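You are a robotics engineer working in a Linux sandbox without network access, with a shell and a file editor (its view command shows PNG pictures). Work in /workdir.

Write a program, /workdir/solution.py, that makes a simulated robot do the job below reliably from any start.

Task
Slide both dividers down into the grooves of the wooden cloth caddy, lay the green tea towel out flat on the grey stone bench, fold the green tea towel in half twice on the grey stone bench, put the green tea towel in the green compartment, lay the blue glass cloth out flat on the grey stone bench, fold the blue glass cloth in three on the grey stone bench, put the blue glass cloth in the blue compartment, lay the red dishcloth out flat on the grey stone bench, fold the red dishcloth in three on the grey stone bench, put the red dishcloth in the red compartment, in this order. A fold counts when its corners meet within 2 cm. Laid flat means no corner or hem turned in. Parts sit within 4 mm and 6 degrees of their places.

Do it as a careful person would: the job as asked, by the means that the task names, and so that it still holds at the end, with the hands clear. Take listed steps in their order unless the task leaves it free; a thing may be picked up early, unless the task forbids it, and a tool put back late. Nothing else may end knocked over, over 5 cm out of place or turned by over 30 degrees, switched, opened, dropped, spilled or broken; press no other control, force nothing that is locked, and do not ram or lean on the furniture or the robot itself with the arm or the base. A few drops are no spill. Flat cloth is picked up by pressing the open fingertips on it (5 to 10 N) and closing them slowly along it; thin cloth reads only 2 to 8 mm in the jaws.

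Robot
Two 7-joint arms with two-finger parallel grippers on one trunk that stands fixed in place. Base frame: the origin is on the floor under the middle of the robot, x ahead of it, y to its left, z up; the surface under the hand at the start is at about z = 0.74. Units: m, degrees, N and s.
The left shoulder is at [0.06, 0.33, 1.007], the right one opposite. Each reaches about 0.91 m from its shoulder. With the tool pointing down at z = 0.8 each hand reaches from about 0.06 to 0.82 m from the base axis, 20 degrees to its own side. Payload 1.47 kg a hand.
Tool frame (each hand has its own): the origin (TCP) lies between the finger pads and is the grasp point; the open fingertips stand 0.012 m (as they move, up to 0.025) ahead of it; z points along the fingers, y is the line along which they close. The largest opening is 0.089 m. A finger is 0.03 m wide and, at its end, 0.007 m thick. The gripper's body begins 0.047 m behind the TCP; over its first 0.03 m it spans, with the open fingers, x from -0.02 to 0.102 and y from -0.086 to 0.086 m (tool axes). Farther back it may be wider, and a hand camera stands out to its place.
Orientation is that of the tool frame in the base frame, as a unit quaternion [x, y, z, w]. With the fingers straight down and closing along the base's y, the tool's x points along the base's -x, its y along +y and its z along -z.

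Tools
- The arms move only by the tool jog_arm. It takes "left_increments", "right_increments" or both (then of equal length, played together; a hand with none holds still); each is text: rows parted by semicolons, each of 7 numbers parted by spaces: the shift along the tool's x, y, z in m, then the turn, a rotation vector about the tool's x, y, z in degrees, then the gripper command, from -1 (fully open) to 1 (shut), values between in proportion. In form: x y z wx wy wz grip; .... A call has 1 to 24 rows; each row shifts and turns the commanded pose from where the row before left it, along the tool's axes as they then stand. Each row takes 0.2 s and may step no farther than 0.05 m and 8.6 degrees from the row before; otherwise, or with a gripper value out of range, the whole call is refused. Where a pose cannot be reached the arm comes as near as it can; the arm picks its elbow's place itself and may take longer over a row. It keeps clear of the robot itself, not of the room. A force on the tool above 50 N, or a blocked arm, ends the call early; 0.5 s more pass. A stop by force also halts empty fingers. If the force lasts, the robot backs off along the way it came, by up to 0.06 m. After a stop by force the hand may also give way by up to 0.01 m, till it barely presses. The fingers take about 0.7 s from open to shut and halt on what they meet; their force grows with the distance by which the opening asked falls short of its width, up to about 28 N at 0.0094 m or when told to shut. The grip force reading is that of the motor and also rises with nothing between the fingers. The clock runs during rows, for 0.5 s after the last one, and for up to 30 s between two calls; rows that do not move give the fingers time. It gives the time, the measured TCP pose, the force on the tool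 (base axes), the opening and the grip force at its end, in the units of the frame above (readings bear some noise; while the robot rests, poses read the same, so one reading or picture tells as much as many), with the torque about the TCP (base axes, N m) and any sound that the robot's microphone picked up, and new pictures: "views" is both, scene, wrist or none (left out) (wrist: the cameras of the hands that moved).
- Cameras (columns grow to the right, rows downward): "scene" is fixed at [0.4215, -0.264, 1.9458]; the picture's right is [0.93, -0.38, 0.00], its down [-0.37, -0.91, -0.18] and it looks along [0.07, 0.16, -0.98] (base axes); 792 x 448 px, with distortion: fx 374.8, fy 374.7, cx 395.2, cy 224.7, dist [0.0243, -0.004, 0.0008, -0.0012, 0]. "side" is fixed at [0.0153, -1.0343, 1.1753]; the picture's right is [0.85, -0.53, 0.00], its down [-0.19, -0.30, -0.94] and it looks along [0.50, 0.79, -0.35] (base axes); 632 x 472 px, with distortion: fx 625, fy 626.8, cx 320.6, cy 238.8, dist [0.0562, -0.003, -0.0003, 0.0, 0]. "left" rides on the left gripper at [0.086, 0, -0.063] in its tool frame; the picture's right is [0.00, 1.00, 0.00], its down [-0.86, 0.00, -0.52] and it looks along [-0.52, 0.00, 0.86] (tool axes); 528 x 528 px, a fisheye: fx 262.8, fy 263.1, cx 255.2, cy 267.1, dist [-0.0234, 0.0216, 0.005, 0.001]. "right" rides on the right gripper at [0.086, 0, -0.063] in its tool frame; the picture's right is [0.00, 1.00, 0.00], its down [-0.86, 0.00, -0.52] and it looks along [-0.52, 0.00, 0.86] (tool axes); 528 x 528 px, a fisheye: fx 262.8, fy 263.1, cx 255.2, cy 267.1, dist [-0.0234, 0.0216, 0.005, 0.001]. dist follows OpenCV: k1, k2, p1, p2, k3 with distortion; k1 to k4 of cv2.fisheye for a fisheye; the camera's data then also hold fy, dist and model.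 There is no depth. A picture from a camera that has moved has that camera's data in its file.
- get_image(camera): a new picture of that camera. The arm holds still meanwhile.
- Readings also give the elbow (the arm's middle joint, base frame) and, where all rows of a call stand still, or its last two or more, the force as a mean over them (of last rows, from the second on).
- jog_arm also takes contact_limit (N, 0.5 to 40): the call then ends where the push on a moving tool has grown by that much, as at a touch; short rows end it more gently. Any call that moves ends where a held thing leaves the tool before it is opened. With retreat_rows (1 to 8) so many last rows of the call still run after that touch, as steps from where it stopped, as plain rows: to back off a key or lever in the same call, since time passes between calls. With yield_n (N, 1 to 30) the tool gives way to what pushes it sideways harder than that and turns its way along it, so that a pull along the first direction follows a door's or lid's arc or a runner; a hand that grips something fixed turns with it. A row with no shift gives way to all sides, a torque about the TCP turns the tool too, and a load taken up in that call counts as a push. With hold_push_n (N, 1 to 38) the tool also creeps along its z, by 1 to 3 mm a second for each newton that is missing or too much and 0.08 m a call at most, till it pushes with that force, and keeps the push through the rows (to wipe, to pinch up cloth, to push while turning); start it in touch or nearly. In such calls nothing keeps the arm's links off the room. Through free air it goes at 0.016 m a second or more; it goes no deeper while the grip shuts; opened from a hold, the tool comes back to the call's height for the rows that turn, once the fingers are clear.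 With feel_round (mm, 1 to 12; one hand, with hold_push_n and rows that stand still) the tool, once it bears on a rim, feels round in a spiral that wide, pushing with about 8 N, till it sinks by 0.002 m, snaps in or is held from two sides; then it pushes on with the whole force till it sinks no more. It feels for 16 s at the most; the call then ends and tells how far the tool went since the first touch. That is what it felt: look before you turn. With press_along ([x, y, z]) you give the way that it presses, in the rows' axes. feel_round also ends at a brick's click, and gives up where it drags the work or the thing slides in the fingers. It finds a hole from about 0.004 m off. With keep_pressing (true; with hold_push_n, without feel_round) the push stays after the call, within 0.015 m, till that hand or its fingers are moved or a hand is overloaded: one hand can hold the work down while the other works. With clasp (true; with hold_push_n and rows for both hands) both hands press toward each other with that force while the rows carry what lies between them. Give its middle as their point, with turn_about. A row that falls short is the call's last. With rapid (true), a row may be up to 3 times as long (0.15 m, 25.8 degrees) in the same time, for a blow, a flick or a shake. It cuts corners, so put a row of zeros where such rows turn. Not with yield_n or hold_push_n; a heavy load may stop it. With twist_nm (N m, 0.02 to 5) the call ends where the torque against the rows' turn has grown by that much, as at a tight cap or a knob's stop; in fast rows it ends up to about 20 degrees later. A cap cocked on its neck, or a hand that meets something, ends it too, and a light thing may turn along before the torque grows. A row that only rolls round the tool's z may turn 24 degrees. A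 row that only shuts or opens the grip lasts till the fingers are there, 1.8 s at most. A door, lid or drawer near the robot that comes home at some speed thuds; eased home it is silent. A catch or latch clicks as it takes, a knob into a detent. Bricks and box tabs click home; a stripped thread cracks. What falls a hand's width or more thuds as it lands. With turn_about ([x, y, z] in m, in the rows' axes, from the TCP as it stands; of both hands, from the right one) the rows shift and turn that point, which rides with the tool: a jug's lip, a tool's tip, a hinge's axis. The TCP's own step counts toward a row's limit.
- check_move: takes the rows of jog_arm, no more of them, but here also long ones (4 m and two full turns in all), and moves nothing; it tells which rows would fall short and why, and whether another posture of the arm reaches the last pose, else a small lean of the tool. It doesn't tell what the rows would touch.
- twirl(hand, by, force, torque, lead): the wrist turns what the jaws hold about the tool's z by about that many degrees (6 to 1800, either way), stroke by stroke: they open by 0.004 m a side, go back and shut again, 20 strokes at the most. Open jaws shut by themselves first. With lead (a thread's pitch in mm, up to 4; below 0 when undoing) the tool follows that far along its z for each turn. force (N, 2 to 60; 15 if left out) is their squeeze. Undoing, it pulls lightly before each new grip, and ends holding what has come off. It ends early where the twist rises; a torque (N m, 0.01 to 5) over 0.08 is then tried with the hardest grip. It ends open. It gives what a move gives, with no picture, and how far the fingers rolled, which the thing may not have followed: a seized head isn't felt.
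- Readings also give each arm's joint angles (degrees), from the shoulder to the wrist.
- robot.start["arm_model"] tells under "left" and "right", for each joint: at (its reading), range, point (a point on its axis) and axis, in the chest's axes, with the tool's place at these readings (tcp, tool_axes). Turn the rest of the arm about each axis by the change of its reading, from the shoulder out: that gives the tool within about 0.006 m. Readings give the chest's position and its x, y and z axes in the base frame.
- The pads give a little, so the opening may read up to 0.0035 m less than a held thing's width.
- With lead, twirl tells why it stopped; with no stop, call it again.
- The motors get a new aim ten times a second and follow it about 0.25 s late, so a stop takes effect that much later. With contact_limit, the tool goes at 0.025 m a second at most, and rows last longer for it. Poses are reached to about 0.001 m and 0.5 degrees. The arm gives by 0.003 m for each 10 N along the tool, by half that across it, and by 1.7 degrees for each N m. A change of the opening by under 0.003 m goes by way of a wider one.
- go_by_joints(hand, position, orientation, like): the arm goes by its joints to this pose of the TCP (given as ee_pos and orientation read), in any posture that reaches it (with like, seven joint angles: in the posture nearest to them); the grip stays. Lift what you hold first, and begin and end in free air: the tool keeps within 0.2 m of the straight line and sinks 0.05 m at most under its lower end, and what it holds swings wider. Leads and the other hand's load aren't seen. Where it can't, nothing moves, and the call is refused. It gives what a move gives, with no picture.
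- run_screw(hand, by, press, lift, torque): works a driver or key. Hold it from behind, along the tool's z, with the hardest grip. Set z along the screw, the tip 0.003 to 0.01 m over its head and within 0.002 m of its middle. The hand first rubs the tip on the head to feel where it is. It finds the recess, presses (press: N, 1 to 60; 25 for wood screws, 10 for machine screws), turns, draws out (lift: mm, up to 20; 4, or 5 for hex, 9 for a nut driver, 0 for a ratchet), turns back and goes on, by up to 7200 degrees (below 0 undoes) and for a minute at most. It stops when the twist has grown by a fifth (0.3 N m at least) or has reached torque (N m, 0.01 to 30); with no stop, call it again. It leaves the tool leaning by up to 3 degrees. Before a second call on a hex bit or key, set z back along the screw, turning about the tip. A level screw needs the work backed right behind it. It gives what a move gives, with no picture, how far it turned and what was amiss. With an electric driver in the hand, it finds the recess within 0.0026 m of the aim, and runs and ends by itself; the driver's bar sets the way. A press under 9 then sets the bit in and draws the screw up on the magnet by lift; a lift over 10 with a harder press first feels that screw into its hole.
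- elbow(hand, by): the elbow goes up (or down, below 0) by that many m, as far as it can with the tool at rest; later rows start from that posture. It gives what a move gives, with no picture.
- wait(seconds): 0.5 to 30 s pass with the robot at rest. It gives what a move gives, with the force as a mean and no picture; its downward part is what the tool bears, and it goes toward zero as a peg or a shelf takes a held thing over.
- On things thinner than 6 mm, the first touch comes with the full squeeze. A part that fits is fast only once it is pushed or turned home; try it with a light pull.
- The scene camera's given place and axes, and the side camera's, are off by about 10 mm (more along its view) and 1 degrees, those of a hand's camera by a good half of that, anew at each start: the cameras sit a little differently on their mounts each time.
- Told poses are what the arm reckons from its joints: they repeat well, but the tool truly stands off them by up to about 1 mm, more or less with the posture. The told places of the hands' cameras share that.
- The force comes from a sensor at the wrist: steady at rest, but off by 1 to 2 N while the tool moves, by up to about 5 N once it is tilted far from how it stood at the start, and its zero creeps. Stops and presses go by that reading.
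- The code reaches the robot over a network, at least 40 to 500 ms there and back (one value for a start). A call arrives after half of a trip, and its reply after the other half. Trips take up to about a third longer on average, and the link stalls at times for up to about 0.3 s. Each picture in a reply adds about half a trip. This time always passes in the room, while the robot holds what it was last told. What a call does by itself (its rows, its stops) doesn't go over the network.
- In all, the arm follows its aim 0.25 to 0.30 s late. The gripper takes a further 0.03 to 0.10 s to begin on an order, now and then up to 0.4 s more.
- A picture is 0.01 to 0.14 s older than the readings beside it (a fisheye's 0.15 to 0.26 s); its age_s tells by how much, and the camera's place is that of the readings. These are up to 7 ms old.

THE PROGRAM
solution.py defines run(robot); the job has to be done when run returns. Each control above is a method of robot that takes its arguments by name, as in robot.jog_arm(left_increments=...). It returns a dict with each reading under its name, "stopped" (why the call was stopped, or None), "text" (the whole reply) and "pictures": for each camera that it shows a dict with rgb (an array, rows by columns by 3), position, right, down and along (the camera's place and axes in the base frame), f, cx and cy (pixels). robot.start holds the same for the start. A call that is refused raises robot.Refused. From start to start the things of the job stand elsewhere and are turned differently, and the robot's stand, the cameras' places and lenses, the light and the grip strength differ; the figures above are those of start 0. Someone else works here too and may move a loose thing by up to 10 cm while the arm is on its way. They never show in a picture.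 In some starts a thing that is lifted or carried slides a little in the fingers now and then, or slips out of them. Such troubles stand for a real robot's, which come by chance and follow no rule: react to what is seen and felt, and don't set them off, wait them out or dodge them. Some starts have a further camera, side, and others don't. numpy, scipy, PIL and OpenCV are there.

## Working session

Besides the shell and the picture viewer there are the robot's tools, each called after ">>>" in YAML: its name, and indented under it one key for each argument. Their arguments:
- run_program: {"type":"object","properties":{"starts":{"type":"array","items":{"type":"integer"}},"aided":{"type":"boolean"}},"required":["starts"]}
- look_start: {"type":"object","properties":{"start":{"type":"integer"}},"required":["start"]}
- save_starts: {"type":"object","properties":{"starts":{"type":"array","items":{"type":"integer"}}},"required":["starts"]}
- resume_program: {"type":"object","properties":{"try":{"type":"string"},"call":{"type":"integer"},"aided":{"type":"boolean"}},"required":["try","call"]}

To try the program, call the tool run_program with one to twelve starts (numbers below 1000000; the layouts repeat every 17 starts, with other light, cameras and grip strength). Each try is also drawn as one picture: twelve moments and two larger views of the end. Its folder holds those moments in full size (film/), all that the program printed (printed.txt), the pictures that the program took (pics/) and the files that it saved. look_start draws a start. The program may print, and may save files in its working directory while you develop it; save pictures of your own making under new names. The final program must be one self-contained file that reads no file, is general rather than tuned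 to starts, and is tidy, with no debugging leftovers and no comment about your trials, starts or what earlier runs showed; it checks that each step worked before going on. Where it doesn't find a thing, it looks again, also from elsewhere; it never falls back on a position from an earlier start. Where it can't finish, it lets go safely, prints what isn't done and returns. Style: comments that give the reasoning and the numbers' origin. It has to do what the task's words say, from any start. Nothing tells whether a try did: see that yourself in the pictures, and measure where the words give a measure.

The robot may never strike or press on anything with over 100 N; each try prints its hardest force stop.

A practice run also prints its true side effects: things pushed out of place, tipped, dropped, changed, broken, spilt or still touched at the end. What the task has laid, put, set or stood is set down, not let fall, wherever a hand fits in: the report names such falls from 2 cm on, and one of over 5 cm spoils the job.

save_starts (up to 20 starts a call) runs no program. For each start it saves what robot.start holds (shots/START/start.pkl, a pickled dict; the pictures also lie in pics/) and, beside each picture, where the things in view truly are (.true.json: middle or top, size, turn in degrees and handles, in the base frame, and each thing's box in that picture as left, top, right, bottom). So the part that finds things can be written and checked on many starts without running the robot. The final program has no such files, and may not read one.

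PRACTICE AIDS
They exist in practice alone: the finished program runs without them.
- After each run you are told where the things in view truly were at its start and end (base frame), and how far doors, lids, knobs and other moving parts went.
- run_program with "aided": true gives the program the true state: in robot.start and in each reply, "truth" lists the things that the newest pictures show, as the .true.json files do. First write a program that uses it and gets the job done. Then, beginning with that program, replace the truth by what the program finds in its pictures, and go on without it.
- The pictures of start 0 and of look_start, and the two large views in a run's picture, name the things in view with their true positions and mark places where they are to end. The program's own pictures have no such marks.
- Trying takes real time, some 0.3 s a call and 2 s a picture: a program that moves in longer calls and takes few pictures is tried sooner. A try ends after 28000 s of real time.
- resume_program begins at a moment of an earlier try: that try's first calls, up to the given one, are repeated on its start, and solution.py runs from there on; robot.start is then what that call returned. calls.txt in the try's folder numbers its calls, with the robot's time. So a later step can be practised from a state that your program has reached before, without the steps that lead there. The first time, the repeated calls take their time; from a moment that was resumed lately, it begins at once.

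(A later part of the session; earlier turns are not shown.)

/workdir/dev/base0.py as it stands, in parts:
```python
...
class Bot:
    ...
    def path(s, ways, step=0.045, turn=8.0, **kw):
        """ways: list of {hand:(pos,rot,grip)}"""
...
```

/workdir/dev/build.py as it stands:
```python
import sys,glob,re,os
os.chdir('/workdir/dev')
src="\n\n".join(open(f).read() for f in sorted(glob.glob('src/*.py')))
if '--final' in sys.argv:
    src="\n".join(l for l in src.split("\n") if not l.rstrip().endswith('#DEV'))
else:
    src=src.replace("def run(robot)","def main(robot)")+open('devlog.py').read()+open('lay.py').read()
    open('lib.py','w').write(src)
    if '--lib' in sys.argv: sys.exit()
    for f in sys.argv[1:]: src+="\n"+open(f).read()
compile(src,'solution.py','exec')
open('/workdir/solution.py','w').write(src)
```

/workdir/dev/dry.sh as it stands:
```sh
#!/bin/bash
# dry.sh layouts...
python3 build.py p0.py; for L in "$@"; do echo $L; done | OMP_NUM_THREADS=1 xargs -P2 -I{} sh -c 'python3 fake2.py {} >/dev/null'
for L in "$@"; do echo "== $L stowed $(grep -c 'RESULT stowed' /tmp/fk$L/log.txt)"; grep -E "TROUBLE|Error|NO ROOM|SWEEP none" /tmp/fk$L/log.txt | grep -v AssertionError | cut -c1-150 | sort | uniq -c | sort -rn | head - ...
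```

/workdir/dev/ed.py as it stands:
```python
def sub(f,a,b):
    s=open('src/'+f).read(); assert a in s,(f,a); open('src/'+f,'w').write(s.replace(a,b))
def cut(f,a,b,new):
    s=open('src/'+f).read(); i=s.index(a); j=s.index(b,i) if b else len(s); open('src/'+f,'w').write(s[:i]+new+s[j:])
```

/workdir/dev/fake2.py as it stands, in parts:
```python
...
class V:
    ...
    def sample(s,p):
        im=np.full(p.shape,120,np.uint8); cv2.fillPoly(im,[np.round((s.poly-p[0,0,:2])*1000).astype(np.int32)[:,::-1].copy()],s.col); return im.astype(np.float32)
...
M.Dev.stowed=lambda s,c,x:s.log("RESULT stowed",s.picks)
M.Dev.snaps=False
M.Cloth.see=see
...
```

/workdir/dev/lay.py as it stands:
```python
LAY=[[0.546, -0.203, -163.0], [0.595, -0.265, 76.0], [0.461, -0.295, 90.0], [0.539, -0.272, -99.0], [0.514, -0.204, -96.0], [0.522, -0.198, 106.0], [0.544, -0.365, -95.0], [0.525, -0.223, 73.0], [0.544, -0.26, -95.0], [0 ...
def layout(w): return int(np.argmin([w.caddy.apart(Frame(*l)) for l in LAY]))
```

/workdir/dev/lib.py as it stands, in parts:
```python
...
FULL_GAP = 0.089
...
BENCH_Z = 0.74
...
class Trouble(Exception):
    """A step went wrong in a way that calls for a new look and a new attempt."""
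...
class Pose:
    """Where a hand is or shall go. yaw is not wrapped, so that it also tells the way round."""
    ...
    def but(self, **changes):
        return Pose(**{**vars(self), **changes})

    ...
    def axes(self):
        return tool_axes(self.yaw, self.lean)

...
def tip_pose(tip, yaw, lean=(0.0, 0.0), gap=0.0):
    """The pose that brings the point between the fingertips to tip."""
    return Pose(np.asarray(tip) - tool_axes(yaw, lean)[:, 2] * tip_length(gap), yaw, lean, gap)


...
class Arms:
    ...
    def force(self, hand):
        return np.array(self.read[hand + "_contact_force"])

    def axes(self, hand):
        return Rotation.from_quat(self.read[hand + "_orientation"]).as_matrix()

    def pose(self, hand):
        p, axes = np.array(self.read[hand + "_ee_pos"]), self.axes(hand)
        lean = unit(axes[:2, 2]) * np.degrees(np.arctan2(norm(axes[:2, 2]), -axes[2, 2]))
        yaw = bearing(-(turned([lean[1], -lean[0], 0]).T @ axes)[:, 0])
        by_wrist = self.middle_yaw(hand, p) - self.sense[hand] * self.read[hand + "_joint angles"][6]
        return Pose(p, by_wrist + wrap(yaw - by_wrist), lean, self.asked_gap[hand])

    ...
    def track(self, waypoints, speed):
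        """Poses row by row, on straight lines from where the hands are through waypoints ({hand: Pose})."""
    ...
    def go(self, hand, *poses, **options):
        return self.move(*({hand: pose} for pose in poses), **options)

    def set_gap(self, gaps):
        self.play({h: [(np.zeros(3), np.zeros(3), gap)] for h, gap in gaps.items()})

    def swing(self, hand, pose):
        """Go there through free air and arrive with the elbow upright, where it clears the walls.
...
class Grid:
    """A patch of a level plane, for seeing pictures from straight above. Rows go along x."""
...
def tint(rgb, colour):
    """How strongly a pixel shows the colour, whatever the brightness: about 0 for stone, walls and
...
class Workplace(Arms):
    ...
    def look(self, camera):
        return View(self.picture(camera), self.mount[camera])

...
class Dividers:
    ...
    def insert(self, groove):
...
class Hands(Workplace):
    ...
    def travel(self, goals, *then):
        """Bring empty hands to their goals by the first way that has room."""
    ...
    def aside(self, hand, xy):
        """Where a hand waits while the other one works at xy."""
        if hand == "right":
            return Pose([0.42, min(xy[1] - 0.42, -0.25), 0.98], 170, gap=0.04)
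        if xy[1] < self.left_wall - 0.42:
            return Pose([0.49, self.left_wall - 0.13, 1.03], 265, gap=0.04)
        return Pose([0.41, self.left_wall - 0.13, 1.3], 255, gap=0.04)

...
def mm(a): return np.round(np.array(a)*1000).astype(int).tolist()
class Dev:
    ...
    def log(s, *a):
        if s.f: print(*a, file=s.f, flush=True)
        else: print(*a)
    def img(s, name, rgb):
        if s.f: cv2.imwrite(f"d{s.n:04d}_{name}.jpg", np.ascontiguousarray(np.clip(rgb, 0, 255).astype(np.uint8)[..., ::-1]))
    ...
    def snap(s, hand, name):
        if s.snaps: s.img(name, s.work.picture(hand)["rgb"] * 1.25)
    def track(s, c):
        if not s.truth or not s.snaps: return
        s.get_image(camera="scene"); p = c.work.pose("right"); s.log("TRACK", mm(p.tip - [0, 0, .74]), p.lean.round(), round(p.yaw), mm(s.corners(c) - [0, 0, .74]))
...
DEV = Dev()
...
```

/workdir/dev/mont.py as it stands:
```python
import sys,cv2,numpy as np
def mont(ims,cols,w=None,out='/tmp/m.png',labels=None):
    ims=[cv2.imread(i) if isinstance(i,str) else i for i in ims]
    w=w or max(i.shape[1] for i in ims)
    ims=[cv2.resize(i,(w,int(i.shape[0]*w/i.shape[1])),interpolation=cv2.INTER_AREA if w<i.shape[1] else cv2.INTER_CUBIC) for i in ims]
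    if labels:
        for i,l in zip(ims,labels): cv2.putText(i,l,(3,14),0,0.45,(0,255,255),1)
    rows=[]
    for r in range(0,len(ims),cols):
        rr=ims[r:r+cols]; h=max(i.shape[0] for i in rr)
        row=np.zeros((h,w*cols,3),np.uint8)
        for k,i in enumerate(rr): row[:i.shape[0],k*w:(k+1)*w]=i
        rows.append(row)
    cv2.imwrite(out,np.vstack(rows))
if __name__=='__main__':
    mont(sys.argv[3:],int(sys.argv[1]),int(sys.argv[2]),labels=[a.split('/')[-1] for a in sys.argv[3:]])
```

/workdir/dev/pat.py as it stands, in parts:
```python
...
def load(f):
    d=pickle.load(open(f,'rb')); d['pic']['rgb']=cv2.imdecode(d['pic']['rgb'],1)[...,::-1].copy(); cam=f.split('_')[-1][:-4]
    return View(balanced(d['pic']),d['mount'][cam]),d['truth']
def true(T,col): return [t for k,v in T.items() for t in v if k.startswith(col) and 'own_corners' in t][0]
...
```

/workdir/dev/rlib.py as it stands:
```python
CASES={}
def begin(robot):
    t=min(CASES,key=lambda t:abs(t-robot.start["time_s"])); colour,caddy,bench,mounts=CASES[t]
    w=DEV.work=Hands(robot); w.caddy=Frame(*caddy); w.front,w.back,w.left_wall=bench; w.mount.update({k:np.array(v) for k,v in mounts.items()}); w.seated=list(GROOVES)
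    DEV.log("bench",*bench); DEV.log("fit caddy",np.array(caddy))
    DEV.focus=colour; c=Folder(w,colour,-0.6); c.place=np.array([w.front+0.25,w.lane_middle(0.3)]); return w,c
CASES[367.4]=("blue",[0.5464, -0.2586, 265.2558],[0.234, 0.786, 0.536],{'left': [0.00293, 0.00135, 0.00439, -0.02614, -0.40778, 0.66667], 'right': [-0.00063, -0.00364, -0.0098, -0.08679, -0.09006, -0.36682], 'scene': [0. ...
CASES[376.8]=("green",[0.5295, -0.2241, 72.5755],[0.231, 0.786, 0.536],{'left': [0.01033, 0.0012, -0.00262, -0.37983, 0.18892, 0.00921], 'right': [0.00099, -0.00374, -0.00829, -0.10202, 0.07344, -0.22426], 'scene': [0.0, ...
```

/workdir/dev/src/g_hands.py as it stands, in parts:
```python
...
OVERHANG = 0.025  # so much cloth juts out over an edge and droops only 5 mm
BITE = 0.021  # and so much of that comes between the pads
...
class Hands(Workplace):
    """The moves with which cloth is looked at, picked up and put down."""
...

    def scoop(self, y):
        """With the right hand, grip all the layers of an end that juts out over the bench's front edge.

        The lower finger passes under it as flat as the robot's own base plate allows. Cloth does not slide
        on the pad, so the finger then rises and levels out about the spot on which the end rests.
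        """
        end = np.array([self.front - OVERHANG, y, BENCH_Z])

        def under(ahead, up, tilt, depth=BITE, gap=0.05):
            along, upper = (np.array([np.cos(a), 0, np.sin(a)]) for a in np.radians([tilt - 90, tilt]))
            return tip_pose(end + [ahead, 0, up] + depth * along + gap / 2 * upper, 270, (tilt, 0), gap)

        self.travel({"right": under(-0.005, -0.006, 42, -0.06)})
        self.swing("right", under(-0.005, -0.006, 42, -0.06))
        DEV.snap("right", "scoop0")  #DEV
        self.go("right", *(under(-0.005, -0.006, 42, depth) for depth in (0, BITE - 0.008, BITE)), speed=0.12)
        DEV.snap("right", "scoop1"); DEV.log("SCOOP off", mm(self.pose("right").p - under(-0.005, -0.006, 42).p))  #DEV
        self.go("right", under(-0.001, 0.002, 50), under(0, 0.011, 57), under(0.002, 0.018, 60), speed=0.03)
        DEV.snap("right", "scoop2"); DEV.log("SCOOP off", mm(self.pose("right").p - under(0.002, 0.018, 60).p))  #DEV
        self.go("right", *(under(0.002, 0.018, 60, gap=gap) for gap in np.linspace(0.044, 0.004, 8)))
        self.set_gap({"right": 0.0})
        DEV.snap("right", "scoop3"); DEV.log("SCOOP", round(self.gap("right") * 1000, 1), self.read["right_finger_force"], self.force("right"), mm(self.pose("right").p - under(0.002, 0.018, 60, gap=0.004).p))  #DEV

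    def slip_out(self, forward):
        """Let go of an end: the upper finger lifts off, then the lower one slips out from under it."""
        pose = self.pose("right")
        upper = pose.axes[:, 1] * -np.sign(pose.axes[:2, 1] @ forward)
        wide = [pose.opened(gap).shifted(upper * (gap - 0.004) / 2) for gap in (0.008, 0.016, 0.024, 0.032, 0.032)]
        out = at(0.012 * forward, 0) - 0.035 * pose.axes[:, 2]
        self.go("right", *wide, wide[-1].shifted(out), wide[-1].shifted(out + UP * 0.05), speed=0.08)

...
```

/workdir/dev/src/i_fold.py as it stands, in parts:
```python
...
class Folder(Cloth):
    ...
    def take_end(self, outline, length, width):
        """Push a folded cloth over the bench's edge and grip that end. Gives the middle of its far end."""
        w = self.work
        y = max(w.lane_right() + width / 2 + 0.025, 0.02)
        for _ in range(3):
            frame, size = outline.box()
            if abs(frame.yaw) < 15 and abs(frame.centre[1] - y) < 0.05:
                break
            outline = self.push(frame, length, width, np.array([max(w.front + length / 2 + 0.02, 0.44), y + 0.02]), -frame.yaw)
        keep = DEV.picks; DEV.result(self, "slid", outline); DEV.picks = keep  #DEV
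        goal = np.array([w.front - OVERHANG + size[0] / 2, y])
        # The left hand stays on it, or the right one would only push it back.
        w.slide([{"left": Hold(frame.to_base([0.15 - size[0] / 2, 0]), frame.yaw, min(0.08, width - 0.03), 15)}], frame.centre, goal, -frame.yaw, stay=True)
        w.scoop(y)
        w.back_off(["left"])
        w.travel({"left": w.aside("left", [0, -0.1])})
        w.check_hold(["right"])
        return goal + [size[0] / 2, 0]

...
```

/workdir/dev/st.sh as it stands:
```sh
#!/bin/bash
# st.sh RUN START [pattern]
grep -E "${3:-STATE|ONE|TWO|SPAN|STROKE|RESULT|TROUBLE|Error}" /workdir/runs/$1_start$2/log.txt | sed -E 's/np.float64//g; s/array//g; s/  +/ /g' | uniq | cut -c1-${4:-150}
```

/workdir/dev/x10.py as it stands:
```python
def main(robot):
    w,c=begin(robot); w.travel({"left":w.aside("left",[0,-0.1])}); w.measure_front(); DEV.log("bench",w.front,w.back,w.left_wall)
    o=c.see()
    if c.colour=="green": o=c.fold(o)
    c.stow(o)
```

```bash
cd /workdir/dev; ./st.sh 030 76 "bench|SCOOP|TRACK|RESULT|WHITE|TROUBLE|NO |Error|STOP|!" 260; python3 mont.py 3 480 ../runs/030_start76/d00[2-9]*.jpg
```

```text
bench 0.234 0.786 0.536
bench 0.22700000000000004 0.786 0.536
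RESULT 17 slid [94, 94, 5, 5] z [2, 4, 0, 0] len [245, 95, 240, 96] C [[-123, 47], [123, 47], [128, -47], [-118, -47]]
 ! right hand out of reach, approached as far as the arm can: row 5 (row 5: the arm would meet the robot's body; short by 0.008 m and 0.0 degrees)
SCOOP off [-6, -1, 6]
 ! right hand out of reach, approached as far as the arm can: row 1 (row 1: the arm would meet the robot's body; short by 0.004 m and 4.0 degrees)
SCOOP off [-6, 0, -22]
 ! right hand out of reach, approached as far as the arm can: row 1 (row 1: the arm would meet the robot's body; short by 0.007 m and 6.0 degrees)
SCOOP 5.6 22.4 [2.5 0.7 7.5] [9, 1, -1]
TRACK [403, 21, 294] [-1. -0.] 270 [[416, 65, 314], [410, 58, 68], [377, -21, 60], [384, -20, 308]]
TRACK [529, -129, 298] [-0. -0.] 175 [[573, -133, 318], [563, -145, 72], [483, -107, 64], [484, -121, 312]]
TRACK [511, -340, 29] [ 2. 24.] 175 [[555, -355, 46], [561, -160, 7], [490, -130, 19], [467, -337, 46]]
WHITE 1466 [[-123, -46], [135, 38]]
RESULT 46 stowed [83, 74, 21, 22] z [0, 1, 13, 4] {} C [[144, 32], [-100, 36], [-124, -38], [121, -50]] 0.762
```

View /tmp/m.png

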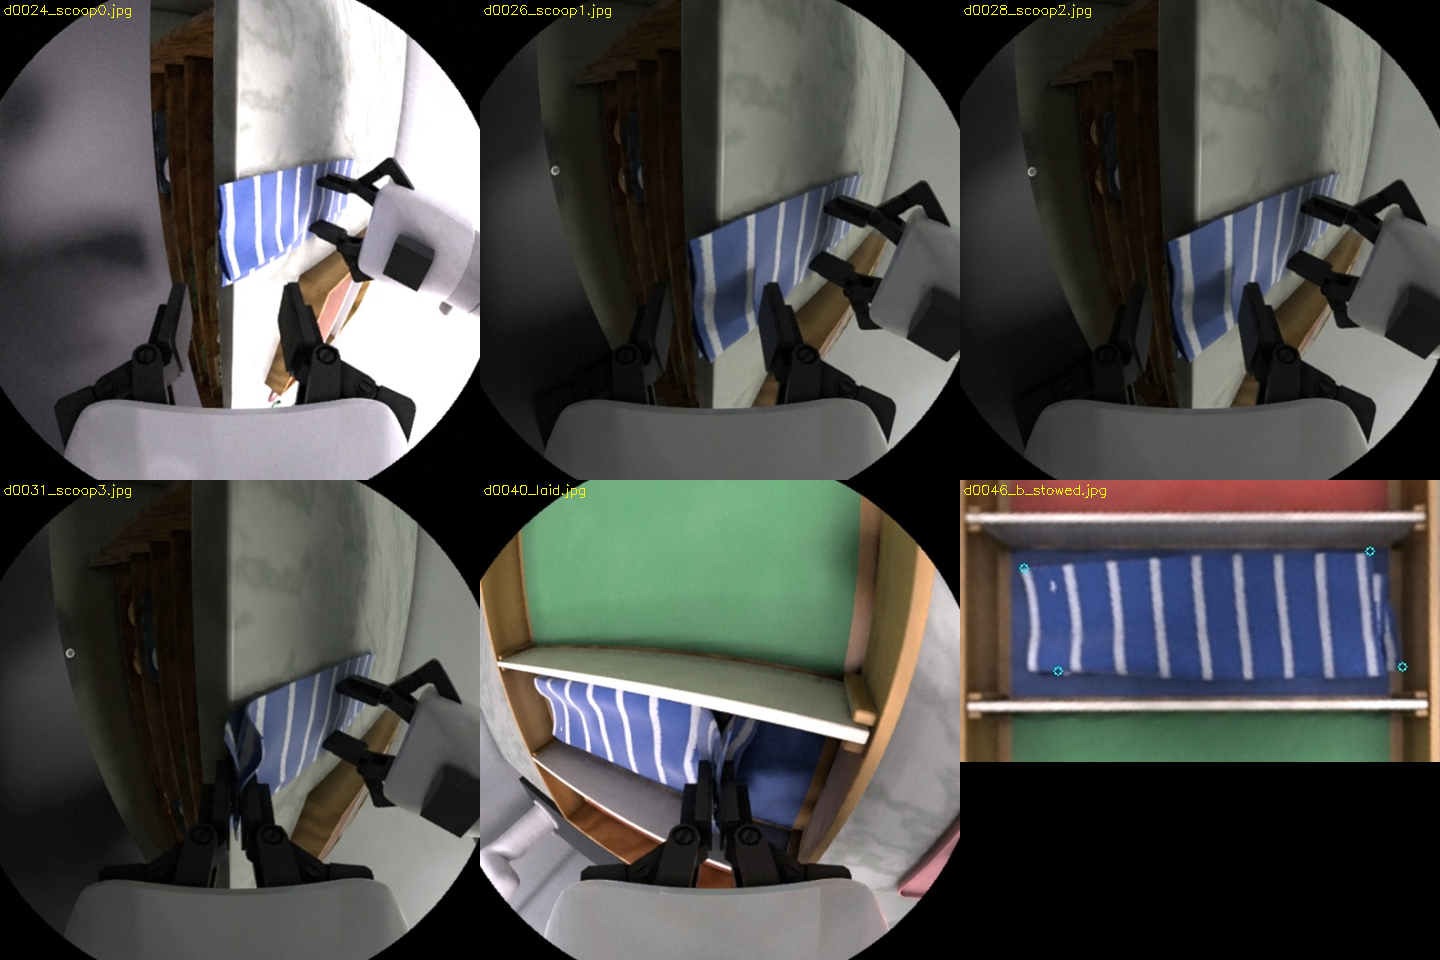

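```bash
cd /workdir/dev; cat > x11.py <<'EOF'
def main(robot):
    w,c=begin(robot); w.travel({"left":w.aside("left",[0,-0.1])})
    def row(a,b,g): return " ".join(f"{v:.5f}" for v in (*(a.axes.T@(b.p-a.p)),*Rotation.from_matrix(a.axes.T@b.axes).as_rotvec(degrees=True),1-2*g/FULL_GAP))
    w.swing("right",Pose([0.21,0.02,0.86],270,(40,0)))
    for gap in (0.05,0.01):
      w.set_gap({"right":gap})
      for x in (0.21,0.26,0.31):
        for tilt in (20,30,36,42,50,60):
            a=w.pose("right"); b=Pose([x,0.02,0.83],270,(tilt,0)); steps=[b.but(p=[x,0.02,z]) for z in np.arange(0.81,0.70,-0.005)]
            P=[a,b,*steps][:24]; out=DEV.r.check_move(right_increments="; ".join(row(p,q,gap) for p,q in zip(P,P[1:])))
            DEV.log("PROBE",gap,x,tilt,out["text"].replace("\n"," ")[:230])
EOF
python3 build.py rlib.py x11.py
```

```text
(no output)
```

>>> resume_program:
  try: "027_start76"
  call: 159
  aided: true

```text
start 76: the program ran to its end; ended at 386 s after 40 calls; force stops 0; side effects: none; picture: runs/031_start76/film.png
truly, at the start (base frame, m): wooden cloth caddy middle [0.544, -0.26, 0.765], turned -95.0 degrees; caddy divider middle [0.535, -0.541, 0.766], turned 0.0 degrees; caddy divider middle [0.535, -0.585, 0.766], turned 0.0 degrees; green tea towel middle [0.726, 0.265, 0.762], its own corners [[0.664, 0.303, 0.741], [0.693, 0.19, 0.741], [0.723, 0.202, 0.774], [0.781, 0.394, 0.741]], 23% lying open; grey stone bench top [0.512, -0.4, 0.74], turned -90.0 degrees; green compartment top [0.663, -0.269, 0.745], turned -95.0 degrees; blue glass cloth middle [0.248, 0.3, 0.718], its own corners [[0.358, 0.332, 0.741], [0.313, 0.187, 0.741], [0.177, 0.248, 0.609], [0.205, 0.31, 0.693]], 44% lying open; blue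 compartment top [0.516, -0.258, 0.745], turned -95.0 degrees; red dishcloth middle [0.5, 0.317, 0.758], its own corners [[0.555, 0.347, 0.741], [0.544, 0.228, 0.764], [0.45, 0.257, 0.741], [0.449, 0.41, 0.742]], 33% lying open; red compartment top [0.397, -0.248, 0.745], turned -95.0 degrees; pink tray middle [0.535, -0.563, 0.749], turned -90.0 degrees
truly, at the end (base frame, m): wooden cloth caddy middle [0.544, -0.258, 0.765], turned -95.0 degrees; caddy divider middle [0.575, -0.26, 0.767], turned 85.0 degrees; caddy divider middle [0.457, -0.25, 0.767], turned 85.0 degrees; green tea towel middle [0.386, -0.813, 0.757], its own corners [[0.398, -0.78, 0.741], [0.346, -0.793, 0.741], [0.297, -0.787, 0.77], [0.423, -0.873, 0.741]], 18% lying open; grey stone bench top [0.512, -0.4, 0.74], turned -90.0 degrees; green compartment top [0.662, -0.267, 0.745], turned -95.0 degrees; blue glass cloth middle [0.537, 0.058, 0.743], its own corners [[0.58, 0.184, 0.744], [0.582, -0.063, 0.745], [0.488, -0.067, 0.741], [0.486, 0.177, 0.741]], 41% lying open; blue compartment top [0.515, -0.255, 0.745], turned -95.0 degrees; red dishcloth middle [0.386, -1.035, 0.756], its own corners [[0.35, -0.968, 0.741], [0.346, -1.023, 0.748], [0.329, -0.975, 0.741], [0.451, -1.01, 0.741]], 24% lying open; red compartment top [0.397, -0.246, 0.745], turned -95.0 degrees
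```

```bash
cd /workdir/dev; ./st.sh 031 76 "PROBE|Error" 230 | head -3; ./st.sh 031 76 "PROBE|Error" 80
```

```text
PROBE 0.05 0.21 20 right hand would fall short: row 17, 18, 19, 20, 21, 22, 23 (row 17: the arm would meet the robot's body; short by 0.004 m and 0.0 degrees; no clear posture reaches the last pose from here; it does with the tool
PROBE 0.05 0.21 30 right hand would fall short: row 16, 17, 18, 19, 20, 21, 22, 23 (row 16: the arm would meet the robot's body; short by 0.007 m and 0.0 degrees; no clear posture reaches the last pose from here)
PROBE 0.05 0.21 36 right hand would fall short: row 15, 16, 17, 18, 19, 20, 21, 22, 23 (row 15: the arm would meet the robot's body; short by 0.005 m and 0.0 degrees; no clear posture reaches the last pose from here)
PROBE 0.05 0.21 20 right hand would fall short: row 17, 18, 19, 20, 21, 22, 23 (
PROBE 0.05 0.21 30 right hand would fall short: row 16, 17, 18, 19, 20, 21, 22, 
PROBE 0.05 0.21 36 right hand would fall short: row 15, 16, 17, 18, 19, 20, 21, 
PROBE 0.05 0.21 42 right hand would fall short: row 14, 15, 16, 17, 18, 19, 20, 
PROBE 0.05 0.21 50 right hand would fall short: row 11, 12, 13, 14, 15, 16, 17, 
PROBE 0.05 0.21 60 right hand would fall short: row 8, 9, 10, 11, 12, 13, 14, 15
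PROBE 0.05 0.26 20 every row is in reach
PROBE 0.05 0.26 30 every row is in reach
PROBE 0.05 0.26 36 every row is in reach
PROBE 0.05 0.26 42 right hand would fall short: row 23 (row 23: the arm would me
PROBE 0.05 0.26 50 right hand would fall short: row 20, 21, 22, 23 (row 20: the 
PROBE 0.05 0.26 60 right hand would fall short: row 16, 17, 18, 19, 20, 21, 22, 
PROBE 0.05 0.31 20 every row is in reach
PROBE 0.05 0.31 30 every row is in reach
PROBE 0.05 0.31 36 every row is in reach
PROBE 0.05 0.31 42 every row is in reach
PROBE 0.05 0.31 50 every row is in reach
PROBE 0.05 0.31 60 right hand would fall short: row 23 (row 23: the arm would me
PROBE 0.01 0.21 20 right hand would fall short: row 19, 20, 21, 22, 23 (row 19: 
PROBE 0.01 0.21 30 right hand would fall short: row 17, 18, 19, 20, 21, 22, 23 (
PROBE 0.01 0.21 36 right hand would fall short: row 16, 17, 18, 19, 20, 21, 22, 
PROBE 0.01 0.21 42 right hand would fall short: row 14, 15, 16, 17, 18, 19, 20, 
PROBE 0.01 0.21 50 right hand would fall short: row 13, 14, 15, 16, 17, 18, 19, 
PROBE 0.01 0.21 60 right hand would fall short: row 10, 11, 12, 13, 14, 15, 16, 
PROBE 0.01 0.26 20 every row is in reach
PROBE 0.01 0.26 30 every row is in reach
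PROBE 0.01 0.26 36 every row is in reach
PROBE 0.01 0.26 42 right hand would fall short: row 23 (row 23: the arm would me
PROBE 0.01 0.26 50 right hand would fall short: row 20, 21, 22, 23 (row 20: the 
PROBE 0.01 0.26 60 right hand would fall short: row 16, 17, 18, 19, 20, 21, 22, 
PROBE 0.01 0.31 20 every row is in reach
PROBE 0.01 0.31 30 every row is in reach
PROBE 0.01 0.31 36 every row is in reach
PROBE 0.01 0.31 42 every row is in reach
PROBE 0.01 0.31 50 every row is in reach
PROBE 0.01 0.31 60 right hand would fall short: row 23 (row 23: the arm would me
```

```bash
cd /workdir/dev; cat > /tmp/e.py <<'EOF'
from ed import sub,cut
cut('g_hands.py',"    def scoop(self, y):","    def slip_out",'''    def overhang(self, y, colour):
        """How far the cloth juts out, by its dye and its white lines against the shade under the bench."""
        grid = Grid((self.front - 0.06, y - 0.02), (self.front + 0.03, y + 0.02), BENCH_Z - 0.004, 0.001)
        rgb = self.look("right").sample(grid.points)
        level = np.median(rgb[-25:].max(axis=-1))
        cloth = (tint(rgb, colour) > 0.14) & (rgb.max(axis=-1) > 0.5 * level) | (rgb.min(axis=-1) > 0.9 * level)
        DEV.img("end", np.hstack([rgb, 255 * cloth[..., None].repeat(3, -1)]).repeat(4, 0).repeat(4, 1))  #DEV
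        bare = ndimage.uniform_filter1d(cloth.mean(axis=1), 5) < 0.35
        return self.front - grid.xy[bare, 0, 0].max(initial=0)

    def scoop(self, y, colour):
        """With the right hand, grip all the layers of an end that juts out over the bench's front edge.

        The lower finger passes under it as flat as the robot's own base plate allows. Cloth does not slide
        on the pad, so the finger then rises and levels out about the spot on which the end rests.
        """
        end = np.array([self.front - OVERHANG, y, BENCH_Z])

        def under(ahead, up, tilt, depth=BITE, gap=0.062):
            along, upper = (np.array([np.cos(a), 0, np.sin(a)]) for a in np.radians([tilt - 90, tilt]))
            return tip_pose(end + [ahead, 0, up] + depth * along + gap / 2 * upper, 270, (tilt, 0), gap)

        self.travel({"right": under(0, 0, 32, -0.06)})
        self.swing("right", under(0, 0, 32, -0.06))
        end[0] = self.front - self.overhang(y, colour)
        DEV.snap("right", "scoop0"); DEV.log("SCOOP overhang", mm(self.front - end[0])); DEV.track(DEV.folder)  #DEV
        if abs(self.front - end[0] - OVERHANG) > 0.015:
            raise Trouble("the end does not jut out as it should")
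        self.go("right", *(under(-0.005, -0.005, 32, depth) for depth in (0, BITE - 0.008, BITE)), speed=0.12)
        DEV.snap("right", "scoop1")  #DEV
        # Lifted by h, an end comes in by 0.74 h^2 / l, where l = 55 mm is the length that leaves the bench.
        self.go("right", under(0, -0.002, 33), under(0.001, 0.006, 39, gap=0.052), under(0.003, 0.014, 46, gap=0.042),
                *(under(0.006, 0.022, 51, gap=gap) for gap in np.linspace(0.032, 0.004, 7)), speed=0.05)
        self.set_gap({"right": 0.0})
        DEV.snap("right", "scoop3"); DEV.log("SCOOP", round(self.gap("right") * 1000, 1), self.read["right_finger_force"], self.force("right")); DEV.track(DEV.folder)  #DEV

''')
sub('i_fold.py',"        w.scoop(y)\n","        DEV.folder = self  #DEV\n        w.scoop(y, self.colour)\n")
EOF
python3 - < /tmp/e.py; sed -i 's/^M.Dev.snaps=False/M.Dev.snaps=False; M.Hands.overhang=lambda *a:.025/' fake2.py; ./dry.sh 7 8; python3 build.py rlib.py x10.py; cat > /tmp/a.py <<'EOF'
import sys; sys.path.insert(0,'/workdir/dev')
from pat import *
class W: front=0.227
for f in ['028_start76/p0024_right','029_start76/p0024_right','030_start76/p0024_right']:
    v,T=load(f'/workdir/runs/{f}.pkl'); w=W(); w.look=lambda h:v; print(Hands.overhang(w,0.02,'blue'),true(T,'blue')['own_corners'])
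EOF
python3 /tmp/a.py
```

```text
== 7 stowed 1
== 8 stowed 1
0.024999999999999967 [[0.201, 0.067, 0.739], [0.447, 0.063, 0.746], [0.45, -0.03, 0.741], [0.205, -0.021, 0.734]]
0.02699999999999997 [[0.2, 0.064, 0.735], [0.445, 0.063, 0.746], [0.448, -0.03, 0.741], [0.204, -0.023, 0.731]]
0.013999999999999957 [[0.206, 0.066, 0.743], [0.45, 0.066, 0.746], [0.457, -0.027, 0.741], [0.211, -0.027, 0.74]]
```

```bash
cd /workdir/dev; python3 - <<'EOF'
from ed import sub
sub('i_fold.py',"goal = np.array([w.front - OVERHANG + size[0] / 2, y])","goal = np.array([w.front - OVERHANG - 0.004 + size[0] / 2, y])  # the outline is blurred by that much")
EOF
python3 build.py rlib.py x10.py
```

```text
(no output)
```

>>> resume_program:
  try: "027_start75"
  call: 168
  aided: true

```text
start 75: the program ran to its end; ended at 583 s after 103 calls; force stops 0; side effects: none; picture: runs/032_start75/film.png
truly, at the start (base frame, m): wooden cloth caddy middle [0.525, -0.223, 0.765], turned 73.0 degrees; caddy divider middle [0.42, -0.539, 0.766], turned -5.0 degrees; caddy divider middle [0.416, -0.583, 0.766], turned -5.0 degrees; green tea towel middle [0.716, 0.271, 0.763], its own corners [[0.631, 0.304, 0.741], [0.667, 0.175, 0.745], [0.755, 0.291, 0.757], [0.718, 0.426, 0.742]], 26% lying open; grey stone bench top [0.512, -0.4, 0.74], turned -90.0 degrees; green compartment top [0.411, -0.189, 0.745], turned 73.0 degrees; blue glass cloth middle [0.299, 0.246, 0.764], its own corners [[0.349, 0.293, 0.741], [0.395, 0.249, 0.742], [0.252, 0.137, 0.746], [0.318, 0.241, 0.77]], 30% lying open; blue compartment top [0.552, -0.232, 0.745], turned 73.0 degrees; red dishcloth middle [0.479, 0.288, 0.757], its own corners [[0.489, 0.296, 0.741], [0.453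, 0.258, 0.741], [0.463, 0.356, 0.755], [0.538, 0.328, 0.741]], 21% lying open; red compartment top [0.666, -0.267, 0.745], turned 73.0 degrees; pink tray middle [0.418, -0.561, 0.749], turned -95.0 degrees
truly, at the end (base frame, m): wooden cloth caddy middle [0.529, -0.225, 0.765], turned 73.0 degrees; caddy divider middle [0.498, -0.216, 0.767], turned 73.0 degrees; caddy divider middle [0.612, -0.251, 0.767], turned 73.0 degrees; green tea towel middle [0.413, -0.202, 0.751], its own corners [[0.381, -0.093, 0.746], [0.372, -0.115, 0.748], [0.384, -0.086, 0.749], [0.381, -0.086, 0.746]], 27% lying open; grey stone bench top [0.512, -0.4, 0.74], turned -90.0 degrees; green compartment top [0.415, -0.19, 0.745], turned 73.0 degrees; blue glass cloth middle [0.388, -0.782, 0.751], its own corners [[0.434, -0.835, 0.741], [0.447, -0.842, 0.742], [0.329, -0.785, 0.761], [0.428, -0.715, 0.744]], 28% lying open; blue compartment top [0.556, -0.234, 0.745], turned 73.0 degrees; red dishcloth middle [0.357, -1.025, 0.752], its own corners [[0.493, -1.032, 0.749], [0.293, -1.036, 0.741], [0.3, -0.99, 0.777], [0.312, -0.985, 0.741]], 29% lying open; red compartment top [0.669, -0.269, 0.745], turned 73.0 degrees
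```

```bash
cd /workdir/dev; ./st.sh 032 75 "bench|SCOOP|TRACK|RESULT|WHITE|TROUBLE|NO |Error|STOP|!|HANG|PINCH" 230; python3 mont.py 4 400 ../runs/032_start75/d0*.jpg
```

```text
bench 0.231 0.786 0.536
bench 0.22700000000000004 0.786 0.536
RESULT 13 before [274, 269, 389, 390, 477, 473] z [0, 0, 0, 3] len [269, 375, 270, 379] C [[141, -195], [-133, -199], [-139, 191], [130, 194]]
PINCH 8 l 40 p0 2.9/19 =2.9 r 40 p0 2.4/21 =2.4
HANG [[-10, 199, -122], [-5, 194, -120], [-1, -193, -121], [-5, -190, -118]] [[-0.0, 0.0], [3.0, 2.0]]
RESULT 25 fold384x135 [10, 9, 394, 395, 396, 393] z [1, 0, 0, 5] len [135, 384, 135, 383] excess [10, 5] fill 1.01 {'drag': 0.05} C [[67, -200], [57, -199], [53, 196], [60, 194]]
RESULT 32 slid [9, 9, 390, 391, 392, 389] z [1, 0, 0, 5] len [381, 134, 382, 133] C [[-199, -71], [-198, -62], [193, -54], [191, -61]]
SCOOP overhang 26
TRACK [196, 76, 67] [32. -0.] 270 [[204, 7, -13], [205, 16, -14], [593, 21, 1], [592, 14, 6]]
SCOOP 12.5 19.2 [-1.5 -0.2 -2. ]
TRACK [225, 76, 11] [51. -0.] 270 [[203, 7, 21], [201, 25, 10], [593, 21, 1], [592, 14, 6]]
TRACK [292, 76, 81] [ 5. -0.] 270 [[286, 5, 97], [276, 25, 98], [593, 21, 1], [592, 14, 6]]
TRACK [369, 75, 158] [0. 0.] 270 [[364, 4, 172], [351, 27, 175], [593, 21, 1], [591, 14, 6]]
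TRACK [425, 76, 157] [-0. -0.] 270 [[417, 5, 169], [398, 33, 161], [593, 21, 1], [591, 14, 6]]
TRACK [500, 77, 90] [-15. -0.] 270 [[497, 4, 98], [473, 36, 97], [593, 21, 1], [591, 14, 6]]
TRACK [551, 76, 38] [-19. 7.] 270 [[572, 4, 39], [537, 26, 48], [594, 21, 1], [592, 14, 6]]
TRACK [569, 76, 12] [-17. 8.] 270 [[591, 5, 18], [558, 31, 37], [599, 18, 1], [597, 10, 5]]
RESULT 69 fold192x135 [13, 9, 4, 11, 13, 10] z [4, 7, 0, 3] len [181, 126, 189, 136] excess [1, 1] fill 0.95 C [[99, -72], [93, -61], [101, -60], [99, -68]]
RESULT 72 slid [13, 9, 4, 11, 13, 10] z [4, 7, 0, 3] len [181, 126, 189, 136] C [[99, -72], [93, -61], [101, -60], [99, -68]]
SCOOP overhang 23
TRACK [196, 76, 68] [32. -0.] 270 [[394, 6, 8], [389, 17, 7], [396, 19, 1], [394, 10, 5]]
SCOOP 5.1 28.3 [-1.1 -0.1 -1.8]
TRACK [228, 77, 11] [51. 0.] 270 [[394, 6, 8], [389, 17, 7], [396, 19, 1], [394, 10, 5]]
TRACK [364, 76, 252] [ 0. -0.] 270 [[372, 12, 79], [371, 17, 88], [352, 12, 83], [361, 9, 81]]
TRACK [454, -67, 250] [0. 0.] 162 [[392, -54, 77], [395, -56, 86], [399, -35, 82], [394, -42, 79]]
TRACK [399, -247, 28] [ 7. 23.] 163 [[381, -93, 6], [372, -115, 8], [386, -83, 9], [381, -86, 6]]
WHITE 2538 [[-112, -71], [86, 61]]
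RESULT 103 stowed [24, 4, 7, 31, 8, 30] z [0, 2, 3, 0] {} C [[81, 63], [58, 65], [89, 63], [88, 65]] 0.773
```

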